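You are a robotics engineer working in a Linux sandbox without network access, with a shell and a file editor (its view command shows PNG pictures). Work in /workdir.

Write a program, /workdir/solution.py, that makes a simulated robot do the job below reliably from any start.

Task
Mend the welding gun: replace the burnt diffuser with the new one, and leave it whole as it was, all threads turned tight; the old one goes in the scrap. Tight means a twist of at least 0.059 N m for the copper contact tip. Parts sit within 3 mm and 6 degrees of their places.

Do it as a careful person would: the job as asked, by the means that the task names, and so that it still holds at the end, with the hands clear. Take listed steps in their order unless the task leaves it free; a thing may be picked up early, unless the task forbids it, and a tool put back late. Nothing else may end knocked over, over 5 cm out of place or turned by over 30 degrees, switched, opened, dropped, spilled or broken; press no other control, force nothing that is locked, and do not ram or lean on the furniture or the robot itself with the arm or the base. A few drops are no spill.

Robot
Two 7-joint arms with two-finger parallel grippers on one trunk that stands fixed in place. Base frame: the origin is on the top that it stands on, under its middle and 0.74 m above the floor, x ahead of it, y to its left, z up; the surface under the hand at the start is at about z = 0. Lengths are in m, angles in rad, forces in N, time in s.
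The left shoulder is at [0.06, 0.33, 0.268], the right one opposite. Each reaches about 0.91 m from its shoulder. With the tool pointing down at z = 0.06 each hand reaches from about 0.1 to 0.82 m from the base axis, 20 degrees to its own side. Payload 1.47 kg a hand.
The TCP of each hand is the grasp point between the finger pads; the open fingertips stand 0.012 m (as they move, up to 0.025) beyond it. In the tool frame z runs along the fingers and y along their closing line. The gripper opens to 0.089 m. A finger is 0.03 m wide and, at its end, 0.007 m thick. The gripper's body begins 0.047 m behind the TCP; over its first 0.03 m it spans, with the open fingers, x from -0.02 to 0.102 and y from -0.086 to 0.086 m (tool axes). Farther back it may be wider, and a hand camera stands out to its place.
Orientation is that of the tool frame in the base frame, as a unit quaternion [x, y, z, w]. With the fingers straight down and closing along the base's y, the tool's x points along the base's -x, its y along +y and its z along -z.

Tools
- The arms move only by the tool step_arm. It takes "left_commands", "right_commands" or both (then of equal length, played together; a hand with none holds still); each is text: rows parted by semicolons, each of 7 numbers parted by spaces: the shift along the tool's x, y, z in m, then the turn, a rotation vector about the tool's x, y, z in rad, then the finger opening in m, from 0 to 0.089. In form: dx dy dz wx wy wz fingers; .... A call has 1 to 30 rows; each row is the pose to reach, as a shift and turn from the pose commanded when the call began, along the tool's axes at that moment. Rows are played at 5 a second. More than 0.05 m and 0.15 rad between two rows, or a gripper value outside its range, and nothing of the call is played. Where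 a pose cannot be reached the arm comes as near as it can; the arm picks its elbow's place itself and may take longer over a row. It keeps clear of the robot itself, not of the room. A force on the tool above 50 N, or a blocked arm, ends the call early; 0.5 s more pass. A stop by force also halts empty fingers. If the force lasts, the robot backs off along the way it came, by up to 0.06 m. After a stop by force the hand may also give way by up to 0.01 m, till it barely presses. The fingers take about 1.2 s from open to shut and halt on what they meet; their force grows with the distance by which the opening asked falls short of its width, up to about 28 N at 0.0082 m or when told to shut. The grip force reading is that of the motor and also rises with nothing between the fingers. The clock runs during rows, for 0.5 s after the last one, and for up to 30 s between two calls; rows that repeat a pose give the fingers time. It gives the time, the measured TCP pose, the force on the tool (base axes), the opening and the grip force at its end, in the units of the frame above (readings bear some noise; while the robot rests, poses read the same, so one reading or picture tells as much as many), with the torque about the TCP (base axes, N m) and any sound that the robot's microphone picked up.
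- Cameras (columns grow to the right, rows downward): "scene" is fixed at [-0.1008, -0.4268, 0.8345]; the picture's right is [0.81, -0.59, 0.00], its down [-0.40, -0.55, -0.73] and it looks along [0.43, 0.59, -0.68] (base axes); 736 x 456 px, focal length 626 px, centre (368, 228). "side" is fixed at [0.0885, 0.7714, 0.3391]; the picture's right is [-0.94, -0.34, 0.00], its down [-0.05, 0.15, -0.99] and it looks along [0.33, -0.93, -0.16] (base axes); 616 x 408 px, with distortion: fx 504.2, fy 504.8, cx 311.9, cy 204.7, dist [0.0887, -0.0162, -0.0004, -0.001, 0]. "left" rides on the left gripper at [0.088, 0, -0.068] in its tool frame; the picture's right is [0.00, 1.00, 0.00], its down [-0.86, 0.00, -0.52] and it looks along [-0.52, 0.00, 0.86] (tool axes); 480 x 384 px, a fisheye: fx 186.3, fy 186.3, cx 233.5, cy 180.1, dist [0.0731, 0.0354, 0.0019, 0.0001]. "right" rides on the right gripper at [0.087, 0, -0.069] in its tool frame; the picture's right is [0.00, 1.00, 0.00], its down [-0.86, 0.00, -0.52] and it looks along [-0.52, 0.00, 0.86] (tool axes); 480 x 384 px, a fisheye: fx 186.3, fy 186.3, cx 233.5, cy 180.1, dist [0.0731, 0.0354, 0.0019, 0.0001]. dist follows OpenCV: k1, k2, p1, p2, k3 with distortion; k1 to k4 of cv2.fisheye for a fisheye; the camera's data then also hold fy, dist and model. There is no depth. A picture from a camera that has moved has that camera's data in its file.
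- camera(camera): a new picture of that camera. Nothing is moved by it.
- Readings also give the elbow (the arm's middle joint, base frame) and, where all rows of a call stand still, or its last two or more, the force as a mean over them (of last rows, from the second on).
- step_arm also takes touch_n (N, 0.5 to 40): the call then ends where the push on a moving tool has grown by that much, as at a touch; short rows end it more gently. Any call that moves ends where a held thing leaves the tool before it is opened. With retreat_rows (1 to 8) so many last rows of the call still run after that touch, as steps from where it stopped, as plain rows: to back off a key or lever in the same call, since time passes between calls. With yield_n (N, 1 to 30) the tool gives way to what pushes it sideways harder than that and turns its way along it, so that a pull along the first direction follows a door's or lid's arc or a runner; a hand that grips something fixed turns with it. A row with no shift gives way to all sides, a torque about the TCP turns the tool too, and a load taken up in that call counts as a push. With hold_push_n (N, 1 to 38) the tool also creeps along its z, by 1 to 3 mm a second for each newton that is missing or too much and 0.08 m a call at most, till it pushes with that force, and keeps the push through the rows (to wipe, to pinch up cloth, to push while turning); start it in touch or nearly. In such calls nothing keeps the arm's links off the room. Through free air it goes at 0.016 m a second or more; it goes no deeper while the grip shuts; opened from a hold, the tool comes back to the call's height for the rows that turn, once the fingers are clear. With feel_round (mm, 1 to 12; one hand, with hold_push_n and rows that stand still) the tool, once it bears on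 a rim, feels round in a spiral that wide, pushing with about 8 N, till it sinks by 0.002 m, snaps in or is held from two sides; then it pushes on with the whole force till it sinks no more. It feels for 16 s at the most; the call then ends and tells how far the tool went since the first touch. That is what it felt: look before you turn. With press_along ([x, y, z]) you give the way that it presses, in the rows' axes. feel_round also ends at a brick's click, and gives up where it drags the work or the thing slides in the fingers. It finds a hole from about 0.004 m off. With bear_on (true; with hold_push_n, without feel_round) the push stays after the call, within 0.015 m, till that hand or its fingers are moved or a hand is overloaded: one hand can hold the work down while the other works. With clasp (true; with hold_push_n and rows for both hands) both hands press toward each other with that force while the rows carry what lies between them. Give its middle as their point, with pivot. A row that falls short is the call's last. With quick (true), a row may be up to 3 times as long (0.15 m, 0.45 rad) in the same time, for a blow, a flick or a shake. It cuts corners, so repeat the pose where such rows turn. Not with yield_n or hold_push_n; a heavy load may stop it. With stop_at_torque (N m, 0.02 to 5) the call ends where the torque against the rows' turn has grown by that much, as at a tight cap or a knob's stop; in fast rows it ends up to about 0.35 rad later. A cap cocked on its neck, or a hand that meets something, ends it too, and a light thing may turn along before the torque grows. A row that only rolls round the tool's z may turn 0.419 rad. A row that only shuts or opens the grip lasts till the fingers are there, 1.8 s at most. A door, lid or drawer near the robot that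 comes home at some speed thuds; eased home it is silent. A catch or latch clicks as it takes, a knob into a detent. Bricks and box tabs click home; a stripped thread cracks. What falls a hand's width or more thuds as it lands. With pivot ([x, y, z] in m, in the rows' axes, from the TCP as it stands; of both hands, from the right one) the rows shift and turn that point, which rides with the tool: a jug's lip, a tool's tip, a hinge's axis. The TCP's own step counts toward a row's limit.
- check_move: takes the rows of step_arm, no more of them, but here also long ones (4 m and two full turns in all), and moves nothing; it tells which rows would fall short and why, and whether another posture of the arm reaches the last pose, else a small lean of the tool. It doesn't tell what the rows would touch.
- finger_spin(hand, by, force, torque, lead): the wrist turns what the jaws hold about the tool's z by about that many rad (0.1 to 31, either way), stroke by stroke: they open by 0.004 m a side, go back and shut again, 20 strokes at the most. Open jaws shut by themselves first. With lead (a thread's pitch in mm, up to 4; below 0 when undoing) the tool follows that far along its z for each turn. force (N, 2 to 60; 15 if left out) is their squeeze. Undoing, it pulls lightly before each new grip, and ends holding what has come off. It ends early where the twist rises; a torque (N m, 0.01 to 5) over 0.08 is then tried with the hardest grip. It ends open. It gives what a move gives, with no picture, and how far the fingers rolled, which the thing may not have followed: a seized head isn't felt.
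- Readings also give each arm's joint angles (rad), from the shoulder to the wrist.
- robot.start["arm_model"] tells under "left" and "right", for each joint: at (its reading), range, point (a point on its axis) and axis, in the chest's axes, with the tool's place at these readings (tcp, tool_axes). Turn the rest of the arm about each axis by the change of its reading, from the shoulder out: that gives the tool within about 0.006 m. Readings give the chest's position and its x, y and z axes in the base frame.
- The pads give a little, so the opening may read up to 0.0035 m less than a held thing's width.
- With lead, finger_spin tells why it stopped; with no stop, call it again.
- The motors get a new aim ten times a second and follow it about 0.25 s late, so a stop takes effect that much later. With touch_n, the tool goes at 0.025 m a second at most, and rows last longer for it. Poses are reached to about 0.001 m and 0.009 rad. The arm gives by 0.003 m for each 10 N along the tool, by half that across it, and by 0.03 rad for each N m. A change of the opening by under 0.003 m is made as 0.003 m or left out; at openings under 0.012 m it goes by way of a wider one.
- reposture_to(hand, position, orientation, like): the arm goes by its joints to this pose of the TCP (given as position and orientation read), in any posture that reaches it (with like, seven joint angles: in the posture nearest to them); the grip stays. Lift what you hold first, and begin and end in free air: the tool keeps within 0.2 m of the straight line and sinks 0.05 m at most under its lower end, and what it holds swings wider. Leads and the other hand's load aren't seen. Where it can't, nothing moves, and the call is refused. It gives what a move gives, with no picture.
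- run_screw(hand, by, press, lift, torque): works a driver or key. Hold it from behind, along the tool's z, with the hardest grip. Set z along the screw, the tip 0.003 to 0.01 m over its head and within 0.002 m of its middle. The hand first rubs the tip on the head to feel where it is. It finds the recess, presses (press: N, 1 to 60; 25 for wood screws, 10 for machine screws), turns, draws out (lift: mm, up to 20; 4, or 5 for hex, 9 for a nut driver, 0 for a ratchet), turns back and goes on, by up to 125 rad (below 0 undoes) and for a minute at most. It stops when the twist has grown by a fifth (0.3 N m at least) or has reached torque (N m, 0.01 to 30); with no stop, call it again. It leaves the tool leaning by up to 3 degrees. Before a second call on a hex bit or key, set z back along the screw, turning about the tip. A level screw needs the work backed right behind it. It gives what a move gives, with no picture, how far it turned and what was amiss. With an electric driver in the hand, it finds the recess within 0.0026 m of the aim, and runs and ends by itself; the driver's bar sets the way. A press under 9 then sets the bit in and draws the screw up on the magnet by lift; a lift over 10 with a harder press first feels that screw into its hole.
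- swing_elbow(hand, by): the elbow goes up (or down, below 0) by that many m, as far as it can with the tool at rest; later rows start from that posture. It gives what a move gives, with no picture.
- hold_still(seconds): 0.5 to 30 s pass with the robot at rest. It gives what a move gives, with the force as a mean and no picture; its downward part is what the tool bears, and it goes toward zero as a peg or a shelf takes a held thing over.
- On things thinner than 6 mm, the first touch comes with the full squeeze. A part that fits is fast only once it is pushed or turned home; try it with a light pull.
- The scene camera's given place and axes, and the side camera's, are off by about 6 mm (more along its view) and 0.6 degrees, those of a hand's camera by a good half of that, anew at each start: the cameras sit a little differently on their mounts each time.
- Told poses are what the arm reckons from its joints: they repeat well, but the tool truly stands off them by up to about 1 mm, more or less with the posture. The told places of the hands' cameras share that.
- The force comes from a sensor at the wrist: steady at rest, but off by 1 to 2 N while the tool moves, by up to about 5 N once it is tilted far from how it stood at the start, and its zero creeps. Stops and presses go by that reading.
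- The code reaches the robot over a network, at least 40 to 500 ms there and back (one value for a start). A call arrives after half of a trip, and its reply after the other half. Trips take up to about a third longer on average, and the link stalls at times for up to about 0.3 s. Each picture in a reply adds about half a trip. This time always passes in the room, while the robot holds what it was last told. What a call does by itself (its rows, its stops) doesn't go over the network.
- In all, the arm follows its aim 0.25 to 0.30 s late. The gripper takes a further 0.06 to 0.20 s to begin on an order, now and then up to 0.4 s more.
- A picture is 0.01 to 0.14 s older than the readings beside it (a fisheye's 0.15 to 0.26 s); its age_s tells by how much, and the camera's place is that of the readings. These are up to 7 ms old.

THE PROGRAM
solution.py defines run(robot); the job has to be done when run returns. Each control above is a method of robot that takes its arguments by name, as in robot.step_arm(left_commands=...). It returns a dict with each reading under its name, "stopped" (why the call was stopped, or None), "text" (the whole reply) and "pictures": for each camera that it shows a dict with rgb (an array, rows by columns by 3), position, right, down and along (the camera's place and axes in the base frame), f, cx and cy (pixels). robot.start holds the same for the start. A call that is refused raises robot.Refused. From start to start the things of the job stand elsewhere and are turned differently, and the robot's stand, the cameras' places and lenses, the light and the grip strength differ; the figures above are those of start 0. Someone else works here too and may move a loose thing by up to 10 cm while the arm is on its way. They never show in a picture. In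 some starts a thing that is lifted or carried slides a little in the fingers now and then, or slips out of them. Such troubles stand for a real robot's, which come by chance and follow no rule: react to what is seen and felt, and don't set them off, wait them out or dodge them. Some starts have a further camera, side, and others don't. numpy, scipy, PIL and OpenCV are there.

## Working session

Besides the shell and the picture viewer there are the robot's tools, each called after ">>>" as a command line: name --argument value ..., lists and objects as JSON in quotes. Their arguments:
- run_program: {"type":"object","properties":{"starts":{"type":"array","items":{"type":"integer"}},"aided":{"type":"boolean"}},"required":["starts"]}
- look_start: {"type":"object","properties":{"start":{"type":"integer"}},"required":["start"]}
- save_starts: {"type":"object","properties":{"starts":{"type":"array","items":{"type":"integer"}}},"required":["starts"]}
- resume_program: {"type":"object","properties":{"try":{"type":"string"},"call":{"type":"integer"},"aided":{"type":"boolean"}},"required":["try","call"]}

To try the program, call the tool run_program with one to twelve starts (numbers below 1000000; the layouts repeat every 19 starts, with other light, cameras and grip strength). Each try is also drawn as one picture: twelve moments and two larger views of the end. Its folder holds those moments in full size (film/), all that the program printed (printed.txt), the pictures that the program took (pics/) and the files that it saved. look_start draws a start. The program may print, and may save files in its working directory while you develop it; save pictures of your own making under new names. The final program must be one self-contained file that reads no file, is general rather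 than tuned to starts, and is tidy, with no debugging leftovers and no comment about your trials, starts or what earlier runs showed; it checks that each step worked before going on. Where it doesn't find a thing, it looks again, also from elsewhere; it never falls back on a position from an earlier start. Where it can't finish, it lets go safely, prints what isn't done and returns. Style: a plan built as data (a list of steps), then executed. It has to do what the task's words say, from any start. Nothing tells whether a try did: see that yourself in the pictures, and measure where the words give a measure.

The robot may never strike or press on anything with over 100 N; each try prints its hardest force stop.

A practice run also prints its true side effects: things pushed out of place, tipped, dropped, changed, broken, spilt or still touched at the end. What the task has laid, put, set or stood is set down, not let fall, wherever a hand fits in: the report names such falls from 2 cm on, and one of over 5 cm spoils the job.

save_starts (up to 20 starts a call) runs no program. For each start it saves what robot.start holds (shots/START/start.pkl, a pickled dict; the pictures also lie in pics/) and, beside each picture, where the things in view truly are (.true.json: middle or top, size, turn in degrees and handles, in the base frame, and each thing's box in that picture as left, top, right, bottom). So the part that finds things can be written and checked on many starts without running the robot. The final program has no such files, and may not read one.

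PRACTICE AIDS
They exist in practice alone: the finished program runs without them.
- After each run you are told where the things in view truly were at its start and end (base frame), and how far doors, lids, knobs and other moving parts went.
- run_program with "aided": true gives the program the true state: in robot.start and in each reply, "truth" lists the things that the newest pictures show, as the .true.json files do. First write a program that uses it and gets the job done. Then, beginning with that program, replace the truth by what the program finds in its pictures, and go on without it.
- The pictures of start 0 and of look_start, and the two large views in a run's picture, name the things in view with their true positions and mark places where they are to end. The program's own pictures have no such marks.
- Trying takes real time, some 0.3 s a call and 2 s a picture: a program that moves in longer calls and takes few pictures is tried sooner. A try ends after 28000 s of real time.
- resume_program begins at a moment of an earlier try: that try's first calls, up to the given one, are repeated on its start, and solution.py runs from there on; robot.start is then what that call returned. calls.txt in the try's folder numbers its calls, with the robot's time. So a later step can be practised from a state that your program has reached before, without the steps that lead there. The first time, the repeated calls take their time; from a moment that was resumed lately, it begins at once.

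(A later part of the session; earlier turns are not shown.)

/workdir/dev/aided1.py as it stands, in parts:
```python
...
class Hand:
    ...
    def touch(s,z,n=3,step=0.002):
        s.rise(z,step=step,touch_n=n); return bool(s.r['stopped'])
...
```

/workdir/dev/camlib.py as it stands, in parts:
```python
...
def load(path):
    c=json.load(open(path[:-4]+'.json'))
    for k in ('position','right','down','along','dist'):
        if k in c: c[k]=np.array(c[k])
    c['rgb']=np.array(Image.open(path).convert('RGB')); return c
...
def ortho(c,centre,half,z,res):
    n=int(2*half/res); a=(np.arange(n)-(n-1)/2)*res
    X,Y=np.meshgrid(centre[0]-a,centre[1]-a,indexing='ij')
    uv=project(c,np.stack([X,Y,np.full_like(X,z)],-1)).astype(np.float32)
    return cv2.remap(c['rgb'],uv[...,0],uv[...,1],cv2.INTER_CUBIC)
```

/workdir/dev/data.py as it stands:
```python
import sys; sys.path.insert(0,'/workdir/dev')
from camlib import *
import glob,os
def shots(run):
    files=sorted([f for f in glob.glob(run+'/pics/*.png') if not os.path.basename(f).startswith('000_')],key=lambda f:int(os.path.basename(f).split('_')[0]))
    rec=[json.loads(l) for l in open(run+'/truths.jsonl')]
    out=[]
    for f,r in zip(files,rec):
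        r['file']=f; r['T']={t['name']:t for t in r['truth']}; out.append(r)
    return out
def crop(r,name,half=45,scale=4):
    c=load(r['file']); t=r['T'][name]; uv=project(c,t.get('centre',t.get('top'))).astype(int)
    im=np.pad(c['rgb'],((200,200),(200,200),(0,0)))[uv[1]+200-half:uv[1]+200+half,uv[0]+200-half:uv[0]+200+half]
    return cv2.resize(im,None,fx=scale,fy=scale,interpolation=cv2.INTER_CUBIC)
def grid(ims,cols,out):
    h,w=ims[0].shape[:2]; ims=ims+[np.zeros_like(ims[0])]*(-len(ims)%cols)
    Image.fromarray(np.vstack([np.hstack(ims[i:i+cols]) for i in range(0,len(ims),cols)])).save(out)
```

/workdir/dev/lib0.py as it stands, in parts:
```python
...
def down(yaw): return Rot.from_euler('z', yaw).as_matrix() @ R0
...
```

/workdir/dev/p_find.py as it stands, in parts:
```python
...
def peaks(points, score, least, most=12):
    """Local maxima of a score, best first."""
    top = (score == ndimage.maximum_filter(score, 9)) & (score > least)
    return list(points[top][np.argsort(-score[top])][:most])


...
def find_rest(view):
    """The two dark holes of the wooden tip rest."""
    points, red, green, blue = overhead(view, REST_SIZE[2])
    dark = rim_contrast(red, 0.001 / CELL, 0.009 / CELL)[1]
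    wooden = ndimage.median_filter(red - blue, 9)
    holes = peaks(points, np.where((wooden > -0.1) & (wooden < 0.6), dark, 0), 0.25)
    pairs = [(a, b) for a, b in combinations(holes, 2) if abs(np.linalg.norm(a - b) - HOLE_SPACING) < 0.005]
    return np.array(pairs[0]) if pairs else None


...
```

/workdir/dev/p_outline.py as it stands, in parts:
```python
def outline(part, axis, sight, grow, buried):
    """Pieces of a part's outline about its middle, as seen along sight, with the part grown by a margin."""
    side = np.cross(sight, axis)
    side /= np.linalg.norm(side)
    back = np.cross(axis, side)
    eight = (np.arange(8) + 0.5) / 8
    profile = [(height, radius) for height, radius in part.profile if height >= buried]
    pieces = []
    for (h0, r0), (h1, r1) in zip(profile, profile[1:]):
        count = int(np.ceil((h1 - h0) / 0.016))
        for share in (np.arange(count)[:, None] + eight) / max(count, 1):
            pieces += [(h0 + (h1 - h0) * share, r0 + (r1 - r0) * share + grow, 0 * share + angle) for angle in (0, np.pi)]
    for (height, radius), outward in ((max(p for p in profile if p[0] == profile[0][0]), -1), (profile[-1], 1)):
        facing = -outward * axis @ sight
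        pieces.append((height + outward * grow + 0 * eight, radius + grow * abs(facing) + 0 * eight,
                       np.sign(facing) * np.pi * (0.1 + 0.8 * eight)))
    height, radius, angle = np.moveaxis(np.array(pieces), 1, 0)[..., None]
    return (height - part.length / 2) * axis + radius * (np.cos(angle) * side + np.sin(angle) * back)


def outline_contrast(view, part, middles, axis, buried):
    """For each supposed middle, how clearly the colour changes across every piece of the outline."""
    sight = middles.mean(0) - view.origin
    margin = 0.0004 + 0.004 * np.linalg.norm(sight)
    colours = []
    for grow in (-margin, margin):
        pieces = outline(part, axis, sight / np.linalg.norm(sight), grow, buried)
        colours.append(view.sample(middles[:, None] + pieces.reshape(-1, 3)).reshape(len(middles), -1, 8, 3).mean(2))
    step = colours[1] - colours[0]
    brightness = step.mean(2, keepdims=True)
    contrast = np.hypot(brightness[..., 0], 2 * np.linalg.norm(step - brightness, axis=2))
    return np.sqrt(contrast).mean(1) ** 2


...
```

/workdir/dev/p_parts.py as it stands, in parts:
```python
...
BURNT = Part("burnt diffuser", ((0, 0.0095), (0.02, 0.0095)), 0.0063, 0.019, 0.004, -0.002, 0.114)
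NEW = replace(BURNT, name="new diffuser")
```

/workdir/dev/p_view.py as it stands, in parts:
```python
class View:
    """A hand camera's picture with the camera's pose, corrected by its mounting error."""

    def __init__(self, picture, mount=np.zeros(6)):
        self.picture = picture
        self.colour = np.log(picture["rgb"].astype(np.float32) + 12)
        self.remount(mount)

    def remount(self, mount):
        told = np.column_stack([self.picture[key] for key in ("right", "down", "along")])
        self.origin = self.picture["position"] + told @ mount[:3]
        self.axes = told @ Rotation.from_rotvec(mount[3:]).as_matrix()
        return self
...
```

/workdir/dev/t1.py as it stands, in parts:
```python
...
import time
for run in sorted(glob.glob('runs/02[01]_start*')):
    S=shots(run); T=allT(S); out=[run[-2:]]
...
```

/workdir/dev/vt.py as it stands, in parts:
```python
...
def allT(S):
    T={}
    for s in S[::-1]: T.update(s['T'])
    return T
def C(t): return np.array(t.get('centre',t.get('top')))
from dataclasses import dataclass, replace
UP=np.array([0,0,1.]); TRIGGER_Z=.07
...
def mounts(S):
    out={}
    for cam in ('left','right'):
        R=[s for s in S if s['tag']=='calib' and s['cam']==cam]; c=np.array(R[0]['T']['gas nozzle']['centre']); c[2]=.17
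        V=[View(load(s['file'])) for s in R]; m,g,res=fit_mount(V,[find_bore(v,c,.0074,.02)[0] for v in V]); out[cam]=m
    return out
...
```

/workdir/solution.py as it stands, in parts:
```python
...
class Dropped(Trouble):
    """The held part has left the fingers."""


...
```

```bash
cd /workdir && cat > dev/t2.py <<'E'
import sys; sys.path.insert(0,'dev')
from vt import *
ims=[]
for run in sorted(glob.glob('runs/02[01]_start*'))[:18]:
    S=shots(run); T=allT(S)
    s=S[1]; c=load(s['file']); im=ortho(c,(.27,0),.45,0,.003).copy()
    cv2.putText(im,run[-2:],(5,20),0,.6,(255,255,0),2); ims.append(im)
grid(ims,6,'view/surv.png')
for run in sorted(glob.glob('runs/02[01]_start*')):
    T=allT(shots(run)); print(run[-2:],int(run[-2:])%19,*[f"{k.split()[-1]} {C(T[k])[0]:.2f},{C(T[k])[1]:.2f}"+(f"@{T[k]['yaw']:.0f}" if k in('scrap','leaflet','tip rest') else '') for k in ('gas nozzle','new diffuser','scrap','tip rest','leaflet')], [k for k in T if k not in ('gas nozzle','new diffuser','scrap','tip rest','leaflet')])
E
python3 dev/t2.py
```

```text
19 0 nozzle 0.28,0.05 diffuser 0.38,0.00 scrap 0.19,0.10@170 rest 0.38,-0.10@-90 leaflet 0.55,0.01@-91 ['copper contact tip', 'scrap tray']
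20 1 nozzle 0.23,0.00 diffuser 0.09,-0.05 scrap 0.11,0.10@-88 rest 0.33,-0.15@-90 leaflet 0.53,-0.01@-84 ['copper contact tip', 'scrap tray', 'tip dip tin', 'welding wire carton']
21 2 nozzle 0.28,0.00 diffuser 0.09,0.12 scrap 0.32,0.17@89 rest 0.38,-0.15@-90 leaflet 0.57,-0.08@-102 ['scrap tray', 'copper contact tip']
22 3 nozzle 0.17,-0.05 diffuser 0.23,0.04 scrap 0.18,0.20@-90 rest 0.28,-0.20@-90 leaflet 0.49,-0.05@-97 ['copper contact tip', 'tip dip tin', 'scrap tray', 'welding wire carton']
23 4 nozzle 0.28,-0.05 diffuser 0.35,-0.09 scrap 0.24,0.12@151 rest 0.38,-0.20@-90 leaflet 0.58,-0.05@-93 ['scrap tray']
24 5 nozzle 0.17,-0.10 diffuser 0.15,-0.02 scrap 0.26,-0.07@-44 rest 0.28,-0.25@-90 leaflet 0.52,-0.13@-87 ['copper contact tip', 'scrap tray', 'tip dip tin', 'welding wire carton']
25 6 nozzle 0.28,-0.05 diffuser 0.42,-0.04 scrap 0.22,0.15@173 rest 0.38,-0.20@-90 leaflet 0.57,-0.04@-97 ['scrap tray']
26 7 nozzle 0.23,-0.10 diffuser 0.16,-0.05 scrap 0.28,0.05@100 rest 0.33,-0.25@-90 leaflet 0.51,-0.03@-91 ['copper contact tip', 'scrap tray', 'welding wire carton']
27 8 nozzle 0.23,0.00 diffuser 0.31,0.15 scrap 0.21,0.11@-89 rest 0.33,-0.15@-90 leaflet 0.52,-0.10@-84 ['copper contact tip', 'scrap tray', 'tip dip tin', 'welding wire carton']
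28 9 nozzle 0.23,0.00 diffuser 0.16,0.07 scrap 0.23,0.25@-90 rest 0.33,-0.15@-90 leaflet 0.55,-0.07@-78 ['copper contact tip', 'scrap tray', 'tip dip tin', 'welding wire carton']
29 10 nozzle 0.28,0.00 diffuser 0.15,-0.03 scrap 0.21,0.13@69 rest 0.38,-0.15@-90 leaflet 0.57,-0.09@-74 ['scrap tray', 'copper contact tip']
30 11 nozzle 0.28,-0.05 diffuser 0.20,-0.02 scrap 0.28,0.20@-90 rest 0.38,-0.20@-90 leaflet 0.59,-0.11@-99 ['scrap tray']
31 12 nozzle 0.23,0.05 diffuser 0.05,0.18 scrap 0.31,0.12@-143 rest 0.33,-0.10@-90 leaflet 0.55,0.01@-95 ['copper contact tip', 'scrap tray', 'tip dip tin', 'welding wire carton']
32 13 nozzle 0.28,-0.15 diffuser 0.22,-0.12 scrap 0.34,-0.03@-155 rest 0.38,-0.30@-90 leaflet 0.54,-0.14@-89 ['copper contact tip', 'scrap tray']
33 14 nozzle 0.28,-0.05 diffuser 0.19,-0.00 scrap 0.23,0.15@84 rest 0.38,-0.20@-90 leaflet 0.60,-0.11@-83 ['scrap tray', 'copper contact tip']
34 15 nozzle 0.28,0.05 diffuser 0.43,0.07 scrap 0.22,0.17@144 rest 0.38,-0.10@-90 leaflet 0.63,-0.03@-94 ['copper contact tip', 'scrap tray']
35 16 nozzle 0.28,-0.05 diffuser 0.31,0.03 scrap 0.16,0.03@131 rest 0.38,-0.20@-90 leaflet 0.58,-0.16@-76 ['scrap tray']
36 17 nozzle 0.23,0.00 diffuser 0.35,-0.07 scrap 0.28,0.09@-85 rest 0.33,-0.15@-90 leaflet 0.53,-0.11@-101 ['copper contact tip', 'scrap tray', 'tip dip tin', 'welding wire carton']
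37 18 nozzle 0.28,0.05 diffuser 0.12,0.06 scrap 0.33,0.14@102 rest 0.38,-0.10@-90 leaflet 0.61,-0.01@-102 ['copper contact tip', 'scrap tray']
```

View /workdir/view/surv.png

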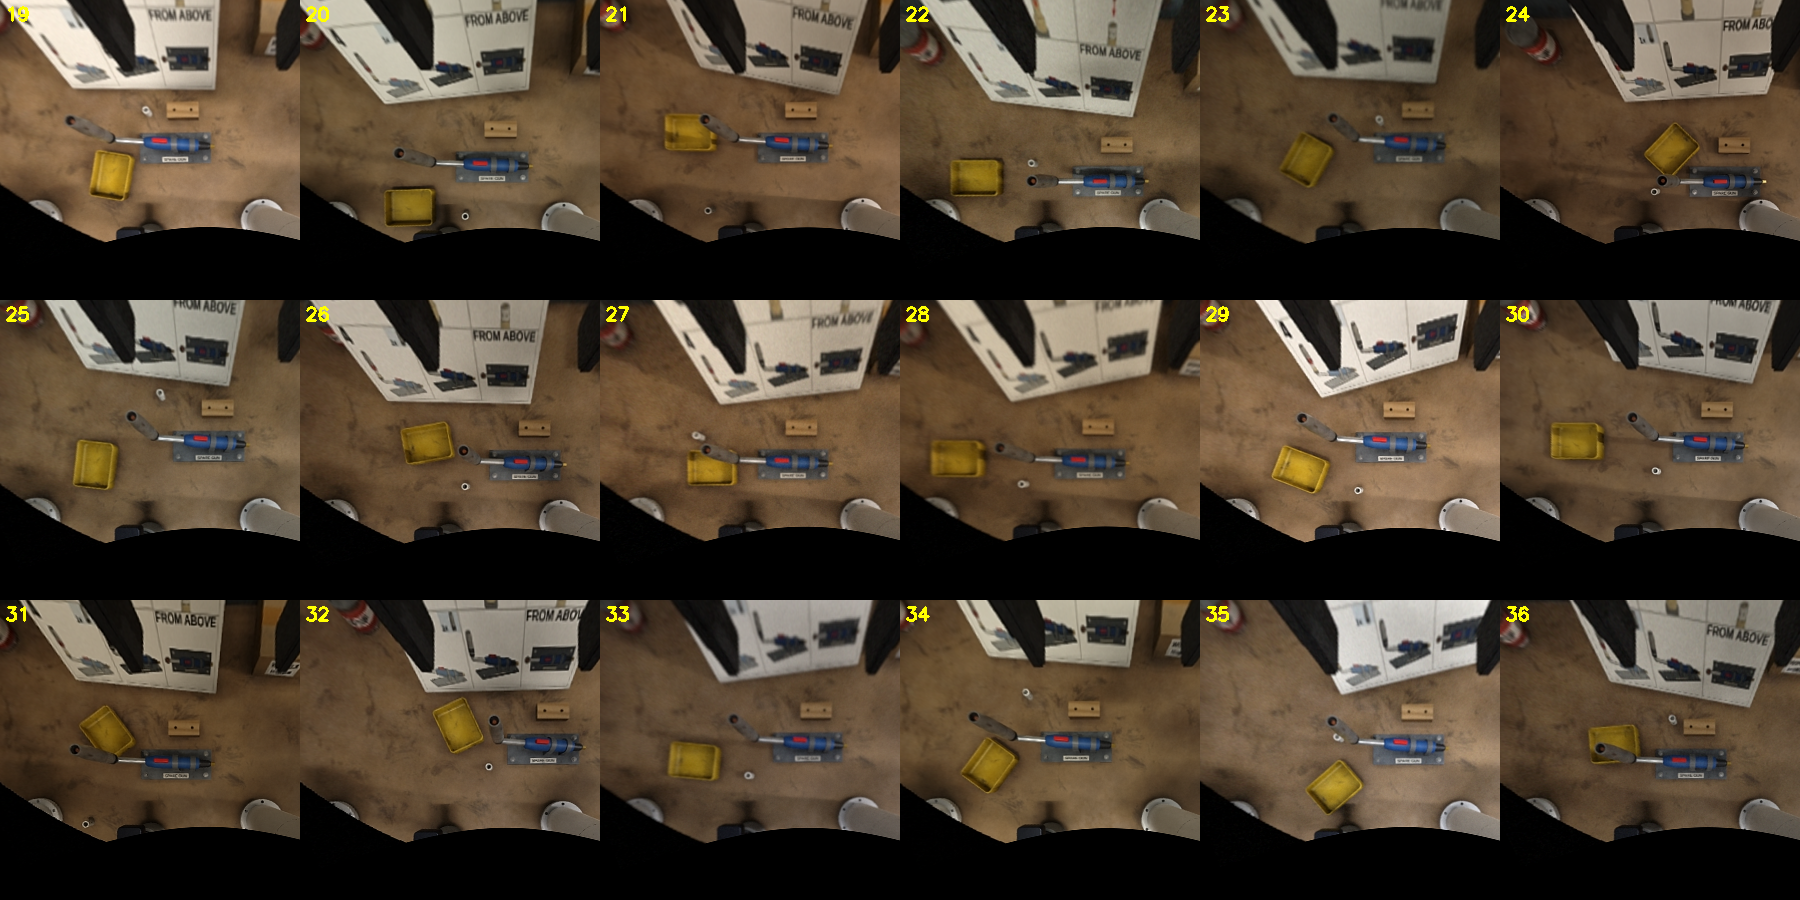

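```bash
cd /workdir && cat dev/e15.py | head -60; for r in runs/022_*; do echo $r; head -c 1500 $r/printed.txt; done; python3 - <<'E'
import glob,json,collections
print(collections.Counter((f.split('_')[-1],json.load(open(f)).get('model')) for f in glob.glob('runs/*/pics/000_*.json')))
E
```

```text
def run(robot):
    L=Hand(robot,'left'); R=Hand(robot,'right')
    T={t['name']:t for t in robot.start['truth']}; g=np.array(T['gas nozzle']['centre'])*[1,1,0]
    R.travel([.33,-.42,.36],-1.3); y0=np.radians(90)
    for mode in ('plain','twist','fast'):
        L.opening=.045; L.travel(g+[0,0,.15],y0); L.to_height(.15); f0=L.force; L.fingers(0); F=[];M=[]
        if mode=='fast':
            L.to_height(.175,step=.004,loaded=True); F=[L.force[2]-f0[2]]
        else:
          for i in range(30):
            if mode=='twist': L.yaw+=.1*(1 if i%8<4 else -1)
            F.append(-L.strain(.0007,f0)); M.append(abs(L.twist))
            if L.position[2]>.157 and F[-1]<7: break
        print(mode,len(F),round(max(F),1),max(M+[0]),L.reply.get('heard'),L.reply['left_grasp_force'],end='; ')
        L.move(g+[0,0,L.position[2]],loaded=True); L.touch_down(.15,4); L.fingers(.045); L.to_height(.215); L.fingers(0); f0=L.force; L.touch_down(.185); F=[]
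        try:
          for i in range(40):
            F.append(L.strain(-.0015,f0))
            if L.reply.get('heard'): F.pop(); break
        except Trouble: pass
        print('push',round(max(F),1),end=' | '); L.move(g+[0,0,.21],loaded=True)
runs/022_start10
plain 13 18.7 0.03 None 27.7; push 31.4 | twist 10 10.5 0.16 None 27.8; push 48.0 | fast 1 -0.6 0 pop 27.8; push 26.4 | runs/022_start23
plain 10 12.8 0.02 None 27.9; push 18.2 | twist 12 7.5 0.1 None 28.1; push 47.5 | fast 1 -0.7 0 pop 28.1; push 13.9 | runs/022_start38
plain 13 14.9 0.02 None 27.7; push 47.8 | twist 11 8.4 0.12 None 27.7; push 47.3 | fast 1 -1.2 0 pop 28.4; push 20.3 | runs/022_start4
plain 15 20.0 0.01 pop 27.9; push 29.9 | twist 11 11.4 0.22 None 27.4; push 48.2 | fast 1 -0.9 0 pop 27.9; push 27.2 | Counter({('left.json', 'fisheye'): 64, ('scene.json', None): 64, ('side.json', 'radial'): 64, ('right.json', 'fisheye'): 64})
```

```bash
cd /workdir && mkdir -p src && cat > src/0_head.py <<'E'
"""Replace the burnt diffuser of a welding gun that is clamped to the bench with its nozzle upright.

All places come from the hand cameras, which are first calibrated on the nozzle's mouth, and from touch.
Each step of PLAN brings one part into one state; what it does depends on where that part is at the moment,
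so a step that is upset by a slip or by a moved thing is simply taken up again.
"""
from dataclasses import dataclass, replace
from enum import Enum, auto
from itertools import combinations
from typing import Callable, NamedTuple

import cv2
import numpy as np
from scipy import ndimage
from scipy.optimize import least_squares
from scipy.spatial import cKDTree
from scipy.spatial.transform import Rotation

UP = np.array([0.0, 0.0, 1.0])

# The hand
WIDE = 0.089
FINGERTIP = 0.025           # how far nearly shut fingers stand beyond the TCP
FINGER_WIDTH = 0.03
CAMERA_OUT = 0.088          # how far the camera stands from the fingers' axis
GIVE = 0.00015              # sideways give of the arm, m per N
SAFE_Z = 0.245              # height at which the hand and its load pass over the gun
YAWS = np.radians(np.arange(0, 360, 15))
HEX_YAWS = YAWS[::4]        # yaws at which the fingers meet the same hexagon on its flats

# The things on the bench
BENCH_MIDDLE = (0.27, 0.0)
TRIGGER_Z = 0.07
TRAY_SIZE = np.array([0.13, 0.10, 0.025])
TRAY_FLOOR = 0.004
REST_SIZE = np.array([0.09, 0.044, 0.018])
HOLE_SPACING, HOLE_RADIUS = 0.048, 0.004
LEAFLET_SIZE = np.array([0.43, 0.193, 0.265])

# Seeing
CELL = 0.002                # grain of the overhead maps
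CLEAR_BORE = 0.45           # least distinctness of a bore
CLEAR_OUTLINE = 0.3         # least distinctness of an outline
VANTAGES = (("right", (0.26, -0.17, 0.30), 0.0), ("right", (0.28, -0.10, 0.30), np.pi),
            ("left", (0.26, 0.10, 0.30), 0.0), ("left", (0.28, 0.16, 0.30), np.pi))
CALIBRATION_VIEWS = ((-2.1, 0.30), (-2.1, 0.18), (-0.7, 0.23), (0.7, 0.18), (0.7, 0.30), (2.1, 0.23))

TIGHT = 0.15                # twist given to the contact tip, N m; the task asks for 0.059


class Trouble(Exception):
    """A step did not go as meant; it may be tried again."""


class Dropped(Trouble):
    """The held part has left the fingers."""


class State(Enum):
    HOME = auto()           # on the gun, felt to be home
    ON_GUN = auto()         # on the gun, perhaps loose
    HELD = auto()
    STANDING = auto()
    LYING = auto()
    SCRAPPED = auto()
    LOST = auto()


class Place(NamedTuple):
    state: State
    foot: np.ndarray = None
    axis: np.ndarray = UP


class Spot(NamedTuple):
    middle: np.ndarray
    heading: float


class Pose(NamedTuple):
    position: np.ndarray
    yaw: float
    lean: float = 0.0
    cost: float = 0.0


@dataclass(frozen=True)
class Part:
    """A round part of the gun. Heights are counted from its foot, with the part upright."""
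    name: str
    profile: tuple          # (height, radius) along its outline
    bore: float             # radius of the opening in its top, if that shows
    width: float            # what the fingers read when they hold it
    pinch: float            # height of the fingertips when it is taken standing
    low_pinch: float        # the same when it is taken lying
    seat: float             # height of its foot when it is home on the gun
    stud: float = 0.0       # length that sinks into the tip rest

    @property
    def length(self):
        return self.profile[-1][0]

    @property
    def top(self):
        return self.seat + self.length

    @property
    def grip(self):
        return self.pinch + FINGERTIP

    @property
    def opening(self):
        return self.width + 0.016


NOZZLE = Part("gas nozzle", ((0, 0.013), (0.044, 0.013), (0.072, 0.0098)), 0.0074, 0.026, 0.027, 0.025, 0.098)
TIP = Part("contact tip", ((0, 0.003), (0.008, 0.003), (0.008, 0.0075), (0.018, 0.0075), (0.018, 0.005),
                           (0.034, 0.005), (0.04, 0.003)), 0.0, 0.014, 0.010, 0.013, 0.126, 0.008)
NEW = Part("new diffuser", ((0, 0.0095), (0.02, 0.0095)), 0.0063, 0.019, 0.004, -0.004, 0.114)
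BURNT = replace(NEW, name="burnt diffuser", bore=0.0, low_pinch=0.01)


def wrap(angle):
    return (angle + np.pi) % (2 * np.pi) - np.pi


def direction(heading):
    return np.array([np.cos(heading), np.sin(heading), 0.0])


def heading_of(vector):
    return np.arctan2(vector[1], vector[0])


def at_height(point, z):
    return np.array([point[0], point[1], z])


def apart(a, b):
    """Level distance."""
    return np.linalg.norm(np.asarray(a)[..., :2] - np.asarray(b)[..., :2], axis=-1)


def tool_axes(yaw, lean=0.0):
    """Tool frame pointing down, turned by yaw about the vertical and leant so that the camera's side rises."""
    return Rotation.from_euler("ZY", [yaw, np.pi + lean]).as_matrix()


E
cat > src/1_view.py <<'E'
# ---------------------------------------------------------------------------------------------- seeing

class View:
    """A hand camera's picture with the camera's pose, corrected by its mounting error.

    Colours are logarithmic and relative to the tint of the bench; the first picture of a camera sets that tint.
    """

    def __init__(self, picture, mount, tint=None):
        self.picture = picture
        colour = np.log(picture["rgb"].astype(np.float32) + 12)
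        rows, columns = colour.shape[:2]
        bench = colour[rows // 12:rows // 2, columns // 5:-columns // 5]
        self.tint = np.median(bench, (0, 1)) if tint is None else tint
        self.colour = colour - self.tint
        self.remount(mount)

    def remount(self, mount):
        told = np.column_stack([self.picture[key] for key in ("right", "down", "along")])
        self.origin = self.picture["position"] + told @ mount[:3]
        self.axes = told @ Rotation.from_rotvec(mount[3:]).as_matrix()
        return self

    def pixels(self, points):
        lens = self.picture
        x, y, z = np.moveaxis((points - self.origin) @ self.axes, -1, 0)
        radius = np.hypot(x, y) + 1e-12
        angle = np.arctan2(radius, z)
        scale = angle * np.polyval([*lens["dist"][::-1], 1], angle ** 2) / radius
        return np.stack([lens["cx"] + lens["f"] * scale * x, lens["cy"] + lens["fy"] * scale * y], -1)

    def sample(self, points):
        """Colours at a two-dimensional array of points; what is out of sight is black."""
        return cv2.remap(self.colour, self.pixels(points).astype(np.float32), None, cv2.INTER_CUBIC,
                         borderValue=(-2, -2, -2))

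    def overhead(self, z):
        """The whole bench from above at height z: its points, and their red, green and blue."""
        points = level_grid(at_height(BENCH_MIDDLE, z), 0.44, CELL)
        return points, *np.moveaxis(self.sample(points), -1, 0)

    def shows(self, points, obstacles):
        """Which of a grid of points are not hidden behind any of the obstacles."""
        hidden = np.zeros(self.colour.shape[:2], np.uint8)
        columns, rows = np.clip(self.pixels(obstacles), 0, np.array(hidden.shape[::-1]) - 1).astype(int).T
        hidden[rows, columns] = 1
        hidden = cv2.dilate(hidden, np.ones((7, 7)))
        return cv2.remap(hidden, self.pixels(points).astype(np.float32), None, cv2.INTER_NEAREST, borderValue=1) == 0


def level_grid(centre, reach, cell):
    steps = np.arange(-round(reach / cell), round(reach / cell) + 1) * cell
    return centre + np.stack(np.meshgrid(steps, steps, [0], indexing="ij"), -1)[:, :, 0]


def largest_patch(points, mask):
    labels, count = ndimage.label(mask)
    return points[labels == np.bincount(labels[mask]).argmax()] if count else points[mask]


def peaks(points, score, least, most, spacing=9):
    """Local maxima of a score, best first."""
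    top = (score == ndimage.maximum_filter(score, spacing)) & (score > least)
    return list(points[top][np.argsort(-score[top])][:most])


def rim_contrast(grey, inner, outer):
    """For each cell, how much brighter it is at the outer radius than at the inner: on average, and nearly all round."""
    sectors = []
    for angles in np.linspace(0, 2 * np.pi, 48, endpoint=False).reshape(8, 6):
        middle = int(outer) + 2
        kernel = np.zeros((2 * middle + 1,) * 2, np.float32)
        for radius, weight in ((inner, -1 / 6), (outer, 1 / 6)):
            for x, y in zip(middle + radius * np.cos(angles), middle + radius * np.sin(angles)):
                i, j = int(x), int(y)
                kernel[i:i + 2, j:j + 2] += weight * np.outer([i + 1 - x, x - i], [j + 1 - y, y - j])
        sectors.append(cv2.filter2D(grey, -1, kernel))
    return np.mean(sectors, 0), np.sort(sectors, 0)[1]


def find_bore(view, near, radius, reach):
    """Centre of the clearest dark, level bore of this radius within reach of a point, or None."""
    for cell, span, edge, weight in ((0.0007, reach, 0.0016, 1), (0.00015, 0.0018, 0.001, 0)):
        points = level_grid(near, span + radius + 0.003, cell)
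        mean, all_round = rim_contrast(view.sample(points).mean(2), (radius - edge) / cell, (radius + edge) / cell)
        score = np.where(apart(points, near) <= span, 0.3 * mean + weight * all_round, -9)
        if weight: log('      bore', radius, near, round(float(score.max()), 2))  #DEV
        if weight and score.max() < CLEAR_BORE:
            return None
        near = points[np.unravel_index(score.argmax(), score.shape)]
    return near


def fit_mount(views, mouths):
    """The camera's mounting error and the nozzle's mouth that best explain several views, and the misfit in pixels."""
    seen = [view.pixels(mouth) for view, mouth in zip(views, mouths)]
    expected_error, pixel_noise = np.array([0.0035] * 3 + [0.006] * 3), 0.6

    def misfits(unknown):
        mount, mouth = unknown[:6] * expected_error, at_height(unknown[6:], NOZZLE.top)
        return np.concatenate([unknown[:6]] + [(view.remount(mount).pixels(mouth) - pixel) / pixel_noise
                                               for view, pixel in zip(views, seen)])

    fit = least_squares(misfits, [0] * 6 + list(np.mean(mouths, 0)[:2]), loss="soft_l1", f_scale=1.5,
                        x_scale=[1] * 6 + [0.001] * 2)
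    return fit.x[:6] * expected_error, at_height(fit.x[6:], 0), np.abs(fit.fun[6:]).mean() * pixel_noise


def find_gun(view):
    """The nozzle's axis and the heading of the handle, which is known by its red trigger on blue."""
    points, red, green, blue = view.overhead(TRIGGER_Z)
    handle = ndimage.binary_dilation(ndimage.binary_opening(blue - red > 1.1), iterations=8)
    trigger = largest_patch(points, (red - green > 0.5) & handle)
    if len(trigger) * CELL ** 2 < 1.5e-4:
        return None
    trigger = trigger.mean(0)
    mouth = find_bore(view, at_height(trigger, NOZZLE.top), NOZZLE.bore, 0.14)
    if mouth is None or apart(mouth, trigger) < 0.09:
        return None
    return Spot(at_height(mouth, 0), heading_of(trigger - mouth))


def find_tray(view):
    """The yellow scrap tray."""
    points, red, green, blue = view.overhead(TRAY_SIZE[2])
    yellow = largest_patch(points, (green - blue > 0.4) & (green - red > -0.1))
    if len(yellow) < 100:
        return None
    middle, size, angle = cv2.minAreaRect(yellow[:, :2].astype(np.float32))
    if np.abs(np.sort(size)[::-1] - TRAY_SIZE[:2]).max() > 0.025:
        return None
    return Spot(at_height(middle, 0), np.radians(angle + 90 * (size[0] < size[1])))


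def find_rest(view):
    """The wooden tip rest, which is known by its two dark holes."""
    points, red, green, blue = view.overhead(REST_SIZE[2])
    dark = rim_contrast(red, 0.001 / CELL, 0.009 / CELL)[1]
    warmth = ndimage.median_filter(red - blue, 9)
    holes = peaks(points, np.where((warmth > -0.1) & (warmth < 0.6), dark, 0), 0.25, 12)
    for a, b in combinations(holes, 2):
        if abs(apart(a, b) - HOLE_SPACING) < 0.005:
            return Spot(at_height((a + b) / 2, 0), heading_of(a - b))
    return None


def find_leaflet(view, gun):
    """The two ends, left and right, of the edge on which the white leaflet stands behind the gun."""
    points, red, green, blue = view.overhead(0)
    white = largest_patch(points, (blue > 0.55) & (blue - red > 0.2) & (points[..., 0] > gun.middle[0] + 0.08))
    if len(white) * CELL ** 2 < 0.008:
        return None
    corners = cv2.approxPolyDP(cv2.convexHull(white[:, :2].astype(np.float32)), 0.006, True)[:, 0]
    return max(np.stack([corners, np.roll(corners, -1, 0)], 1), key=lambda edge: edge[0, 1] - edge[1, 1])


def agreed(finds, name):
    """Of the spots found in several views, the one that most of the others bear out."""
    finds = [find for find in finds if find is not None]
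    log('   agreed', name, [(f.middle[:2].round(3).tolist(), round(float(np.degrees(f.heading)))) for f in finds])  #DEV
    if not finds:
        raise Trouble(f"the {name} is not to be seen")
    return min(finds, key=lambda find: sum(min(apart(find.middle, other.middle), 0.03) for other in finds))


def white_spots(view):
    """Overhead map of how much each place looks like a small white thing."""
    blue = view.overhead(0.016)[3]
    spot = cv2.GaussianBlur(cv2.dilate(blue, np.ones((3, 3))), None, 0.004 / CELL)
    ring = cv2.circle(np.zeros((25, 25), np.uint8), (12, 12), 12, 1)
    return np.maximum(spot - np.maximum(ndimage.percentile_filter(blue, 90, footprint=ring), 0), 0)


def changed_spots(view, earlier):
    """Overhead map of how much each place has changed since an earlier view from the same pose."""
    points = view.overhead(0.008)[0]
    change = view.sample(points) - earlier.sample(points)
    change = cv2.GaussianBlur(change, None, 0.002 / CELL) - cv2.GaussianBlur(change, None, 0.02 / CELL)
    return cv2.GaussianBlur(contrast(change), None, 0.004 / CELL)


def contrast(step):
    """Size of a change of colour, in which hue counts for more than brightness."""
    brightness = step.mean(-1, keepdims=True)
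    return np.hypot(brightness[..., 0], 2 * np.linalg.norm(step - brightness, axis=-1))


def outline(part, axis, sight, grow, buried):
    """Pieces of a part's outline about its middle, as seen along sight, with the part grown by a margin."""
    side = np.cross(sight, axis)
    side /= np.linalg.norm(side)
    back = np.cross(axis, side)
    eight = (np.arange(8) + 0.5) / 8
    profile = [(height, radius) for height, radius in part.profile if height >= buried]
    pieces = []
    for (h0, r0), (h1, r1) in zip(profile, profile[1:]):
        count = int(np.ceil((h1 - h0) / 0.016))
        for share in (np.arange(count)[:, None] + eight) / max(count, 1):
            pieces += [(h0 + (h1 - h0) * share, r0 + (r1 - r0) * share + grow, 0 * share + angle) for angle in (0, np.pi)]
    for (height, radius), outward in ((max(p for p in profile if p[0] == profile[0][0]), -1), (profile[-1], 1)):
        facing = -outward * axis @ sight
        pieces.append((height + outward * grow + 0 * eight, radius + grow * abs(facing) + 0 * eight,
                       np.sign(facing) * np.pi * (0.1 + 0.8 * eight)))
    height, radius, angle = np.moveaxis(np.array(pieces), 1, 0)[..., None]
    return (height - part.length / 2) * axis + radius * (np.cos(angle) * side + np.sin(angle) * back)


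def outline_contrast(view, part, middles, axis):
    """For each supposed middle, how clearly the colour changes across every piece of the outline."""
    sight = middles.mean(0) - view.origin
    margin = 0.0004 + 0.004 * np.linalg.norm(sight)
    colours = []
    for grow in (-margin, margin):
        pieces = outline(part, axis, sight / np.linalg.norm(sight), grow, part.stud * axis[2])
        colours.append(view.sample(middles[:, None] + pieces.reshape(-1, 3)).reshape(len(middles), -1, 8, 3).mean(2))
    return np.sqrt(contrast(colours[1] - colours[0])).mean(1) ** 2


def fit_outline(views, part, middle, reach, lying):
    """The score and place of the best fit of a part, standing or lying, whose middle is within reach of a point."""
    headings = YAWS
    for span, cell, turn in ((reach, 0.0015, 0.09), (0.002, 0.0007, 0.03), (0.0008, 0.0002, 0)):
        middles = level_grid(middle, span, cell).reshape(-1, 3)
        axes = [direction(heading) for heading in headings] if lying else [UP]
        scores = np.array([np.mean([outline_contrast(view, part, middles, axis) for view in views], 0) for axis in axes])
        best, place = np.unravel_index(scores.argmax(), scores.shape)
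        middle, axis, headings = middles[place], axes[best], headings[best] + turn * np.arange(-2, 3)
    log('      outline', part.name, lying, middle, axis, round(float(scores.max()), 2))  #DEV
    return scores.max(), Place(State.LYING if lying else State.STANDING, middle - axis * part.length / 2, axis)


def find_standing(view, part, near, reach):
    """The foot of a part that stands within reach of a point, or None."""
    if part.bore:
        top = find_bore(view, near + part.length * UP, part.bore, reach)
        return None if top is None else top - part.length * UP
    score, place = fit_outline([view], part, near + part.length / 2 * UP, reach, lying=False)
    return place.foot if score > CLEAR_OUTLINE else None


E
cat > src/2_bench.py <<'E'
# ---------------------------------------------------------------------------------------------- the bench

def block(spot, size, along=0.0):
    """Points that fill a box standing on the bench, shifted along the spot's heading."""
    length, width, height = (np.linspace(0, edge, int(edge / 0.006) + 2) for edge in size)
    points = np.stack(np.meshgrid(length - size[0] / 2 + along, width - size[1] / 2, height), -1).reshape(-1, 3)
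    return Rotation.from_euler("z", spot.heading).apply(points) + spot.middle


def rod(foot, axis, radius, length):
    """Points on a cylinder."""
    across = direction(heading_of(axis) + np.pi / 2)
    ring = Rotation.from_rotvec(np.outer(YAWS[::2], axis)).apply(radius * across)
    return (foot + ring + np.linspace(0, length, int(length / 0.006) + 2)[:, None, None] * axis).reshape(-1, 3)


def room_for_hand(obstacles, pose, opening):
    """The gap between the hand at a pose and the nearest obstacle."""
    boxes = np.array([
        (0.004, 0, -0.062, 0.056, 0.104, 0.036),                    # lower body: middle, then size
        (0, 0, -0.14, 0.074, 0.1, 0.12),                            # upper body
        (-0.045, 0, -0.102, 0.024, 0.036, 0.038),                   # block on its back
        (0.075, 0, -0.098, 0.075, 0.026, 0.062),                    # camera
        (0, 0, -0.27, 0.1, 0.1, 0.14),                              # wrist
        (0, opening / 2 + 0.0065, -0.002, 0.03, 0.013, 0.054),      # finger
        (0, opening / 2 + 0.027, -0.045, 0.02, 0.046, 0.05)])       # its links
    points = (obstacles - pose.position) @ tool_axes(pose.yaw, pose.lean)
    points[:, 1] = np.abs(points[:, 1])
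    gaps = np.maximum(np.abs(points[:, None] - boxes[:, :3]) - boxes[:, 3:] / 2, 0)
    return np.sqrt((gaps ** 2).sum(2).min())


def grasps(part, place):
    """Poses at which the fingers can take a loose part, each with the lean that will then make it upright."""
    def corner(yaw, lean, share):
        """From the TCP to a point on the fingertips' edge: -1 is their lower corner and 1 the upper."""
        return tool_axes(yaw, lean) @ [share * np.sign(lean) * FINGER_WIDTH / 2, 0, FINGERTIP]

    poses = []
    if place.state is State.STANDING:
        for lean in (0.0, 0.3, -0.3, 0.6):
            for yaw in HEX_YAWS if part is TIP else YAWS:
                height = place.foot[2] + part.pinch - corner(yaw, lean, -1)[2]
                position = at_height(place.foot - corner(yaw, lean, -abs(lean)), height)
                poses.append(Pose(position, yaw, lean, 2 * (lean != 0) + abs(lean)))
        return poses
    ends = [(place.foot, place.axis)]
    if part.profile[0][1] == part.profile[-1][1] and not part.stud:
        ends.append((place.foot + part.length * place.axis, -place.axis))
    for foot, axis in ends:
        for lean in (0.0,) if part is BURNT else np.radians([55, -35]):
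            yaw = heading_of(axis) + np.pi * (lean < 0)
            height = foot[2] - part.width / 2 + 0.002 - corner(yaw, lean, -1)[2]
            poses.append(Pose(at_height(foot + part.low_pinch * axis - corner(yaw, lean, 1), height), yaw, lean))
    return poses


class Bench:
    """What is known of the things on the bench."""

    def __init__(self):
        self.gun = self.tray = self.rest = self.leaflet = None
        self.places = {part: Place(State.HOME) for part in (NOZZLE, TIP, BURNT)} | {NEW: Place(State.LOST)}

    def note(self, views):
        """Find the tray, the tip rest and the leaflet in views of the whole bench."""
        self.tray = agreed(map(find_tray, views), "scrap tray")
        self.rest = agreed(map(find_rest, views), "tip rest")
        edges = [edge for edge in (find_leaflet(view, self.gun) for view in views) if edge is not None]
        log('   leaflet', edges)  #DEV
        self.leaflet = max(edges, key=lambda edge: apart(*edge), default=None)

    def in_tray(self, points, margin=0.0):
        local = Rotation.from_euler("z", -self.tray.heading).apply(points - self.tray.middle)
        return (np.abs(local[..., :2]) < TRAY_SIZE[:2] / 2 - margin).all(-1)

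    def obstacles(self, without=None):
        """Points on everything that the hand has to keep off."""
        gun = self.gun
        top = max([NEW.top] + [part.top for part, place in self.places.items() if place.state is State.HOME])
        tray = block(self.tray, TRAY_SIZE)
        clouds = [rod(gun.middle, UP, NOZZLE.width / 2, top), block(gun, (0.12, 0.04, 0.1), 0.06),
                  block(gun, (0.14, 0.044, 0.08), 0.19), block(gun, (0.205, 0.09, 0.008), 0.125),
                  block(self.rest, REST_SIZE - 0.006 * UP), tray[~self.in_tray(tray, 0.005)]]
        if self.leaflet is not None:
            left, right = self.leaflet
            foot = Spot(at_height((left + right) / 2, 0), heading_of(right - left))
            edge = block(foot, (max(2 * LEAFLET_SIZE[0] - apart(left, right), LEAFLET_SIZE[0]), 0, 0))[::2]
            slope = LEAFLET_SIZE[1] * direction(foot.heading + np.pi / 2) + LEAFLET_SIZE[2] * UP
            clouds += [edge + share * slope for share in np.linspace(0, 1, 45)]
        clouds += [rod(place.foot, place.axis, part.width / 2, part.length) for part, place in self.places.items()
                   if place.foot is not None and part is not without]
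        return np.vstack(clouds)

    def free_spots(self, hand):
        """Places where a part can be stood, the roomiest near the gun first."""
        spots = level_grid(at_height(BENCH_MIDDLE, 0), 0.3, 0.02).reshape(-1, 3)
        spots = spots[(np.abs(spots[:, 0] - BENCH_MIDDLE[0]) < 0.13) & ~self.in_tray(spots)
                      & (np.abs(apart(spots, hand.base) - 0.4) < 0.18)]
        room = cKDTree(self.obstacles()[:, :2]).query(spots[:, :2])[0]
        return spots[np.argsort(0.05 * apart(spots, self.gun.middle) - np.minimum(room, 0.09))]


E
cat > src/3_hand.py <<'E'
# ---------------------------------------------------------------------------------------------- the hands

class Load(NamedTuple):
    part: Part
    foot: np.ndarray        # in the tool frame
    lean: float = 0.0       # lean of the tool at which the part is upright


def rows_text(rows):
    return ";".join(" ".join(f"{value:.5f}" for value in row) for row in rows)


class Hand:
    """One arm with its camera, moved in base coordinates."""

    def __init__(self, robot, side):
        self.robot, self.side = robot, side
        self.mirror = 1 if side == "left" else -1
        self.base = np.array([0.06, 0.33 * self.mirror])
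        self.load = None
        self.mount, self.tint = np.zeros(6), None
        self.gun = None                 # the gun's axis as this arm reckons it
        self.feeler = FINGERTIP         # how far over a surface this arm reckons itself when shut fingers touch it
        self.read(robot.start)
        self.aim, self.aim_axes, self.opening = self.position, self.axes, min(self.width, WIDE)
        self.yaw, self.lean = self.unwound(heading_of(self.axes[:, 1]) - np.pi / 2, self.position), 0.0

    def read(self, reply):
        side = self.side
        self.stopped = reply.get("stopped")
        self.position = np.array(reply[side + "_position"])
        self.axes = Rotation.from_quat(reply[side + "_orientation"]).as_matrix()
        self.force = np.array(reply[side + "_force"])
        self.twist = reply[side + "_moment"][2]
        self.width = reply[side + "_grip_width"]
        self.joints = reply[side + "_joint angles"]
        self.reply = reply  #DEV
        if reply.get('heard') or self.stopped: log('   ', side, reply['t'], self.position, self.width, self.force, reply.get('heard'), (self.stopped or '')[:70])  #DEV

    def look(self):
        self.play([(self.aim, self.aim_axes)])
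        reply = self.robot.camera(camera=self.side)
        record(self, reply)  #DEV
        view = View(reply["pictures"][self.side], self.mount, self.tint)
        self.tint = view.tint
        return view

    def bearing(self, point):
        return heading_of(point[:2] - self.base)

    def unwound(self, yaw, point):
        """The same yaw, counted so that the wrist gets there without passing its stop."""
        return self.bearing(point) + (yaw - self.bearing(point)) % (2 * np.pi)

    def carrying(self, foot, yaws):
        """Poses at which the load stands upright with its foot at a point."""
        return [Pose(foot - tool_axes(yaw, self.load.lean) @ self.load.foot, yaw, self.load.lean) for yaw in yaws]

    def reaches(self, pose):
        """Whether the hand can go over to a pose and down to it."""
        turn = Rotation.from_matrix(self.aim_axes.T @ tool_axes(pose.yaw, pose.lean)).as_rotvec()
        roll = self.yaw - self.unwound(pose.yaw, pose.position)
        if abs(roll) > 2 and turn[2] * roll < 0:
            turn *= 1 - 2 * np.pi / np.linalg.norm(turn)
        stops = [at_height(pose.position, max(pose.position[2], SAFE_Z)), pose.position]
        rows = [[*(self.aim_axes.T @ (stop - self.aim)), *turn, self.opening] for stop in stops]
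        try:
            reply = self.robot.check_move(**{self.side + "_commands": rows_text(rows)})
        except self.robot.Refused:
            return False
        if "every row is in reach" not in reply["text"]: log('      no reach', self.side, pose, reply['text'][:200])  #DEV
        return "every row is in reach" in reply["text"]

    def send(self, rows, position, axes, loaded, **options):
        """Play rows and keep track of the commanded pose, which the robot does not report."""
        self.read(self.robot.step_arm(**{self.side + "_commands": rows_text(rows)}, **options))
        sabotage(self)  #DEV
        short = not loaded and np.linalg.norm(self.position - position) > 0.004
        lost_track = self.stopped or short or "feel_round" in options
        gain = 1.0 if lost_track else 0.0 if loaded else 0.35
        self.aim = position + gain * (self.position - position)
        self.aim_axes = axes @ Rotation.from_rotvec(
            gain * Rotation.from_matrix(axes.T @ self.axes).as_rotvec()).as_matrix()
        if lost_track:
            self.yaw += wrap(heading_of(self.axes[:, 1]) - np.pi / 2 - self.yaw)
            self.lean = np.arcsin(self.axes[2, 0])
        if self.load and (self.width < 0.004 or "left the" in (self.stopped or "")):
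            raise Dropped(f"the {self.load.part.name} slipped out of the fingers")
        if not options and (short or self.stopped and not loaded):
            log(self.reply['text'][:500], self.joints)  #DEV
            raise Trouble(f"the {self.side} hand did not get where it was sent")

    def play(self, poses, loaded=False, **options):
        rows = [[*(self.aim_axes.T @ (position - self.aim)),
                 *Rotation.from_matrix(self.aim_axes.T @ axes).as_rotvec(), self.opening]
                for position, axes in poses]
        self.send(rows, *poses[-1], loaded, **options)

    def move(self, position, yaw=None, lean=None, step=0.035, settle=0, **options):
        """Go in a straight line."""
        start = np.array([*self.aim, self.yaw, self.lean])
        end = np.array([*position, self.yaw if yaw is None else self.unwound(yaw, position),
                        self.lean if lean is None else lean])
        way = end - start
        count = int(max(np.linalg.norm(way[:3]) / step, np.linalg.norm(way[3:]) / 0.13)) + 1
        points = [start + way * min(k + 1, count) / count for k in range(count + settle)]
        batch = 20 if np.linalg.norm(way[3:]) > 2.6 else 30
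        for first in range(0, len(points), batch):
            stretch = points[first:first + batch]
            self.yaw, self.lean = stretch[-1][3:]
            self.play([(point[:3], tool_axes(*point[3:])) for point in stretch], **options)
            if self.stopped:
                break

    def to_height(self, z, **options):
        self.move(at_height(self.aim, z), **options)

    def rise_clear(self):
        """Go up to the travelling height, and bring back an elbow that has swung to the side."""
        if self.position[2] < SAFE_Z - 0.003:
            self.to_height(SAFE_Z)
        if abs(self.joints[2]) > 0.5 and abs(self.lean) < 0.05:
            log('   reposture', self.joints)  #DEV
            self.to_height(max(self.aim[2], SAFE_Z + 0.045))
            bearing = self.bearing(self.aim)
            upright = [-self.mirror * bearing, self.joints[1], 0, self.joints[3], 0, self.joints[5],
                       self.mirror * (self.yaw - bearing - np.pi)]
            with suppress(self.robot.Refused):
                self.read(self.robot.reposture_to(
                    hand=self.side, position=self.aim.tolist(), like=upright,
                    orientation=Rotation.from_matrix(self.aim_axes).as_quat().tolist()))

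    def travel(self, position, yaw, lean=0.0):
        """Go up, across and down."""
        self.rise_clear()
        self.move(at_height(position, max(position[2], SAFE_Z)), yaw, lean)
        if position[2] < SAFE_Z:
            self.move(position)

    def fingers(self, opening):
        self.opening = opening
        self.play([(self.aim, self.aim_axes)] * 2, loaded=True)

    def shut_on(self, part):
        """Shut the fingers and tell whether they hold something as wide as the part."""
        self.fingers(0)
        log('   width', part.name, self.width)  #DEV
        return -0.0045 < self.width - part.width < 0.003

    def let_go(self, part):
        self.load = None
        self.fingers(part.opening)

    def touch_down(self, lowest, force=2.5, step=0.002):
        """Go down till something is felt; tell whether it was."""
        self.to_height(lowest, step=step, touch_n=force)
        return bool(self.stopped)

    def descend(self, z):
        """Go down through what should be free air."""
        if self.touch_down(z, force=6, step=0.005):
            raise Trouble(f"the {self.side} hand met something on its way down")

    def sink(self, entered, lowest):
        """Lower the load into or over its seat; if it rests on the rim, feel round for the way in."""
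        above = self.aim
        for shift in (0, 0.0025, -0.0025, 0.005, -0.005):
            self.move(above + shift * direction(self.yaw))
            self.touch_down(lowest)
            if self.position[2] > entered:
                log('   feel', shift)  #DEV
                self.play([(self.aim, self.aim_axes)] * 3, hold_push_n=5, feel_round=3,
                          press_along=(self.aim_axes.T @ -UP).tolist())
            if self.position[2] <= entered:
                log('   sunk', self.position - above, self.position[2])  #DEV
                return
            self.to_height(above[2], step=0.01)
        raise Trouble(f"the {self.load.part.name} does not go in")

    def strain(self, rise, rest_force, turn=0.0):
        """Pull or push a little further, giving way sideways; returns the upward force on the tool."""
        sideways = (self.force - rest_force) * [1, 1, 0]
        self.move(self.aim + GIVE * sideways + rise * UP, self.yaw + turn, settle=1, loaded=True)
        log('      strain', self.position, self.force - rest_force, self.twist)  #DEV
        return self.force[2] - rest_force[2]

    def roll(self, angle, step=0.41, **options):
        """Turn about the fingers' axis, clockwise from above for a positive angle."""
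        count = int(abs(angle) / step) + 1
        rows = [[0, 0, 0, 0, 0, angle * (k + 1) / count, self.opening] for k in range(count)]
        self.yaw -= angle
        self.send(rows, self.aim, self.aim_axes @ Rotation.from_euler("z", angle).as_matrix(), True, **options)

    def park(self):
        place = np.array([0.33, 0.42 * self.mirror, 0.36])
        if np.linalg.norm(self.position - place) > 0.02:
            self.travel(place, self.bearing(place) + self.mirror)


E
sed -i 's/^from dataclasses import dataclass, replace/from contextlib import suppress\nfrom dataclasses import dataclass, replace/' src/0_head.py
cat > src/4_job.py <<'E'
# ---------------------------------------------------------------------------------------------- the job

class Job:
    """The actions that the plan is made of. One hand works at a time; the other waits at the side."""

    def __init__(self, robot):
        self.hands = {side: Hand(robot, side) for side in ("left", "right")}
        self.hand = self.hands["right"]
        self.bench = Bench()
        self.places = self.bench.places
        self.first_views = None

    # Choosing a hand and a pose

    def use(self, hand):
        for other in self.hands.values():
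            if other is not hand:
                other.park()
        self.hand = hand
        return hand

    def hands_for(self, *points):
        """The hands, the one that is best placed for all these points first."""
        def awkwardness(hand):
            distances = apart(points, hand.base)
            return max(distances.max(), 0.55) + max(0.2 - distances.min(), 0) - 0.02 * (hand is self.hand)
        return sorted(self.hands.values(), key=awkwardness)

    def best_pose(self, hand, poses, opening, without=None):
        """The roomiest and easiest of these poses that the hand reaches, or None."""
        self.use(hand).rise_clear()
        obstacles = self.bench.obstacles(without)
        ranked = []
        for pose in poses:
            room = room_for_hand(obstacles, pose, opening)
            wrist = abs(wrap(pose.yaw - hand.bearing(pose.position) - np.pi))
            if room > 0.004 and wrist < 2.85:
                cost = pose.cost - 100 * min(room, 0.02) + max(wrist - 1.6, 0) + 0.05 * abs(wrap(pose.yaw - hand.yaw))
                ranked.append(pose._replace(cost=cost))
        pose = next(filter(hand.reaches, sorted(ranked, key=lambda pose: pose.cost)), None)
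        log('   pose', hand.side, len(ranked), pose, pose and room_for_hand(obstacles, pose, opening))  #DEV
        return pose

    def gun_yaw(self):
        """A yaw that meets the tip on its flats and leaves the wrist half a turn to go anticlockwise."""
        flats = self.bench.gun.heading + np.pi / 2
        return flats + np.round((self.hand.bearing(self.hand.gun) + np.pi / 2 - flats) / (np.pi / 3)) * np.pi / 3

    # Looking and feeling

    def tour(self):
        """Views of the whole bench from each of the vantage points."""
        views = []
        for side, position, yaw in VANTAGES:
            hand = self.use(self.hands[side])
            hand.opening = 0 if hand.load else WIDE
            hand.travel(np.array(position), yaw)
            views.append(hand.look())
        return views

    def survey(self):
        views = self.tour()
        self.bench.gun = agreed(map(find_gun, views), "gun")
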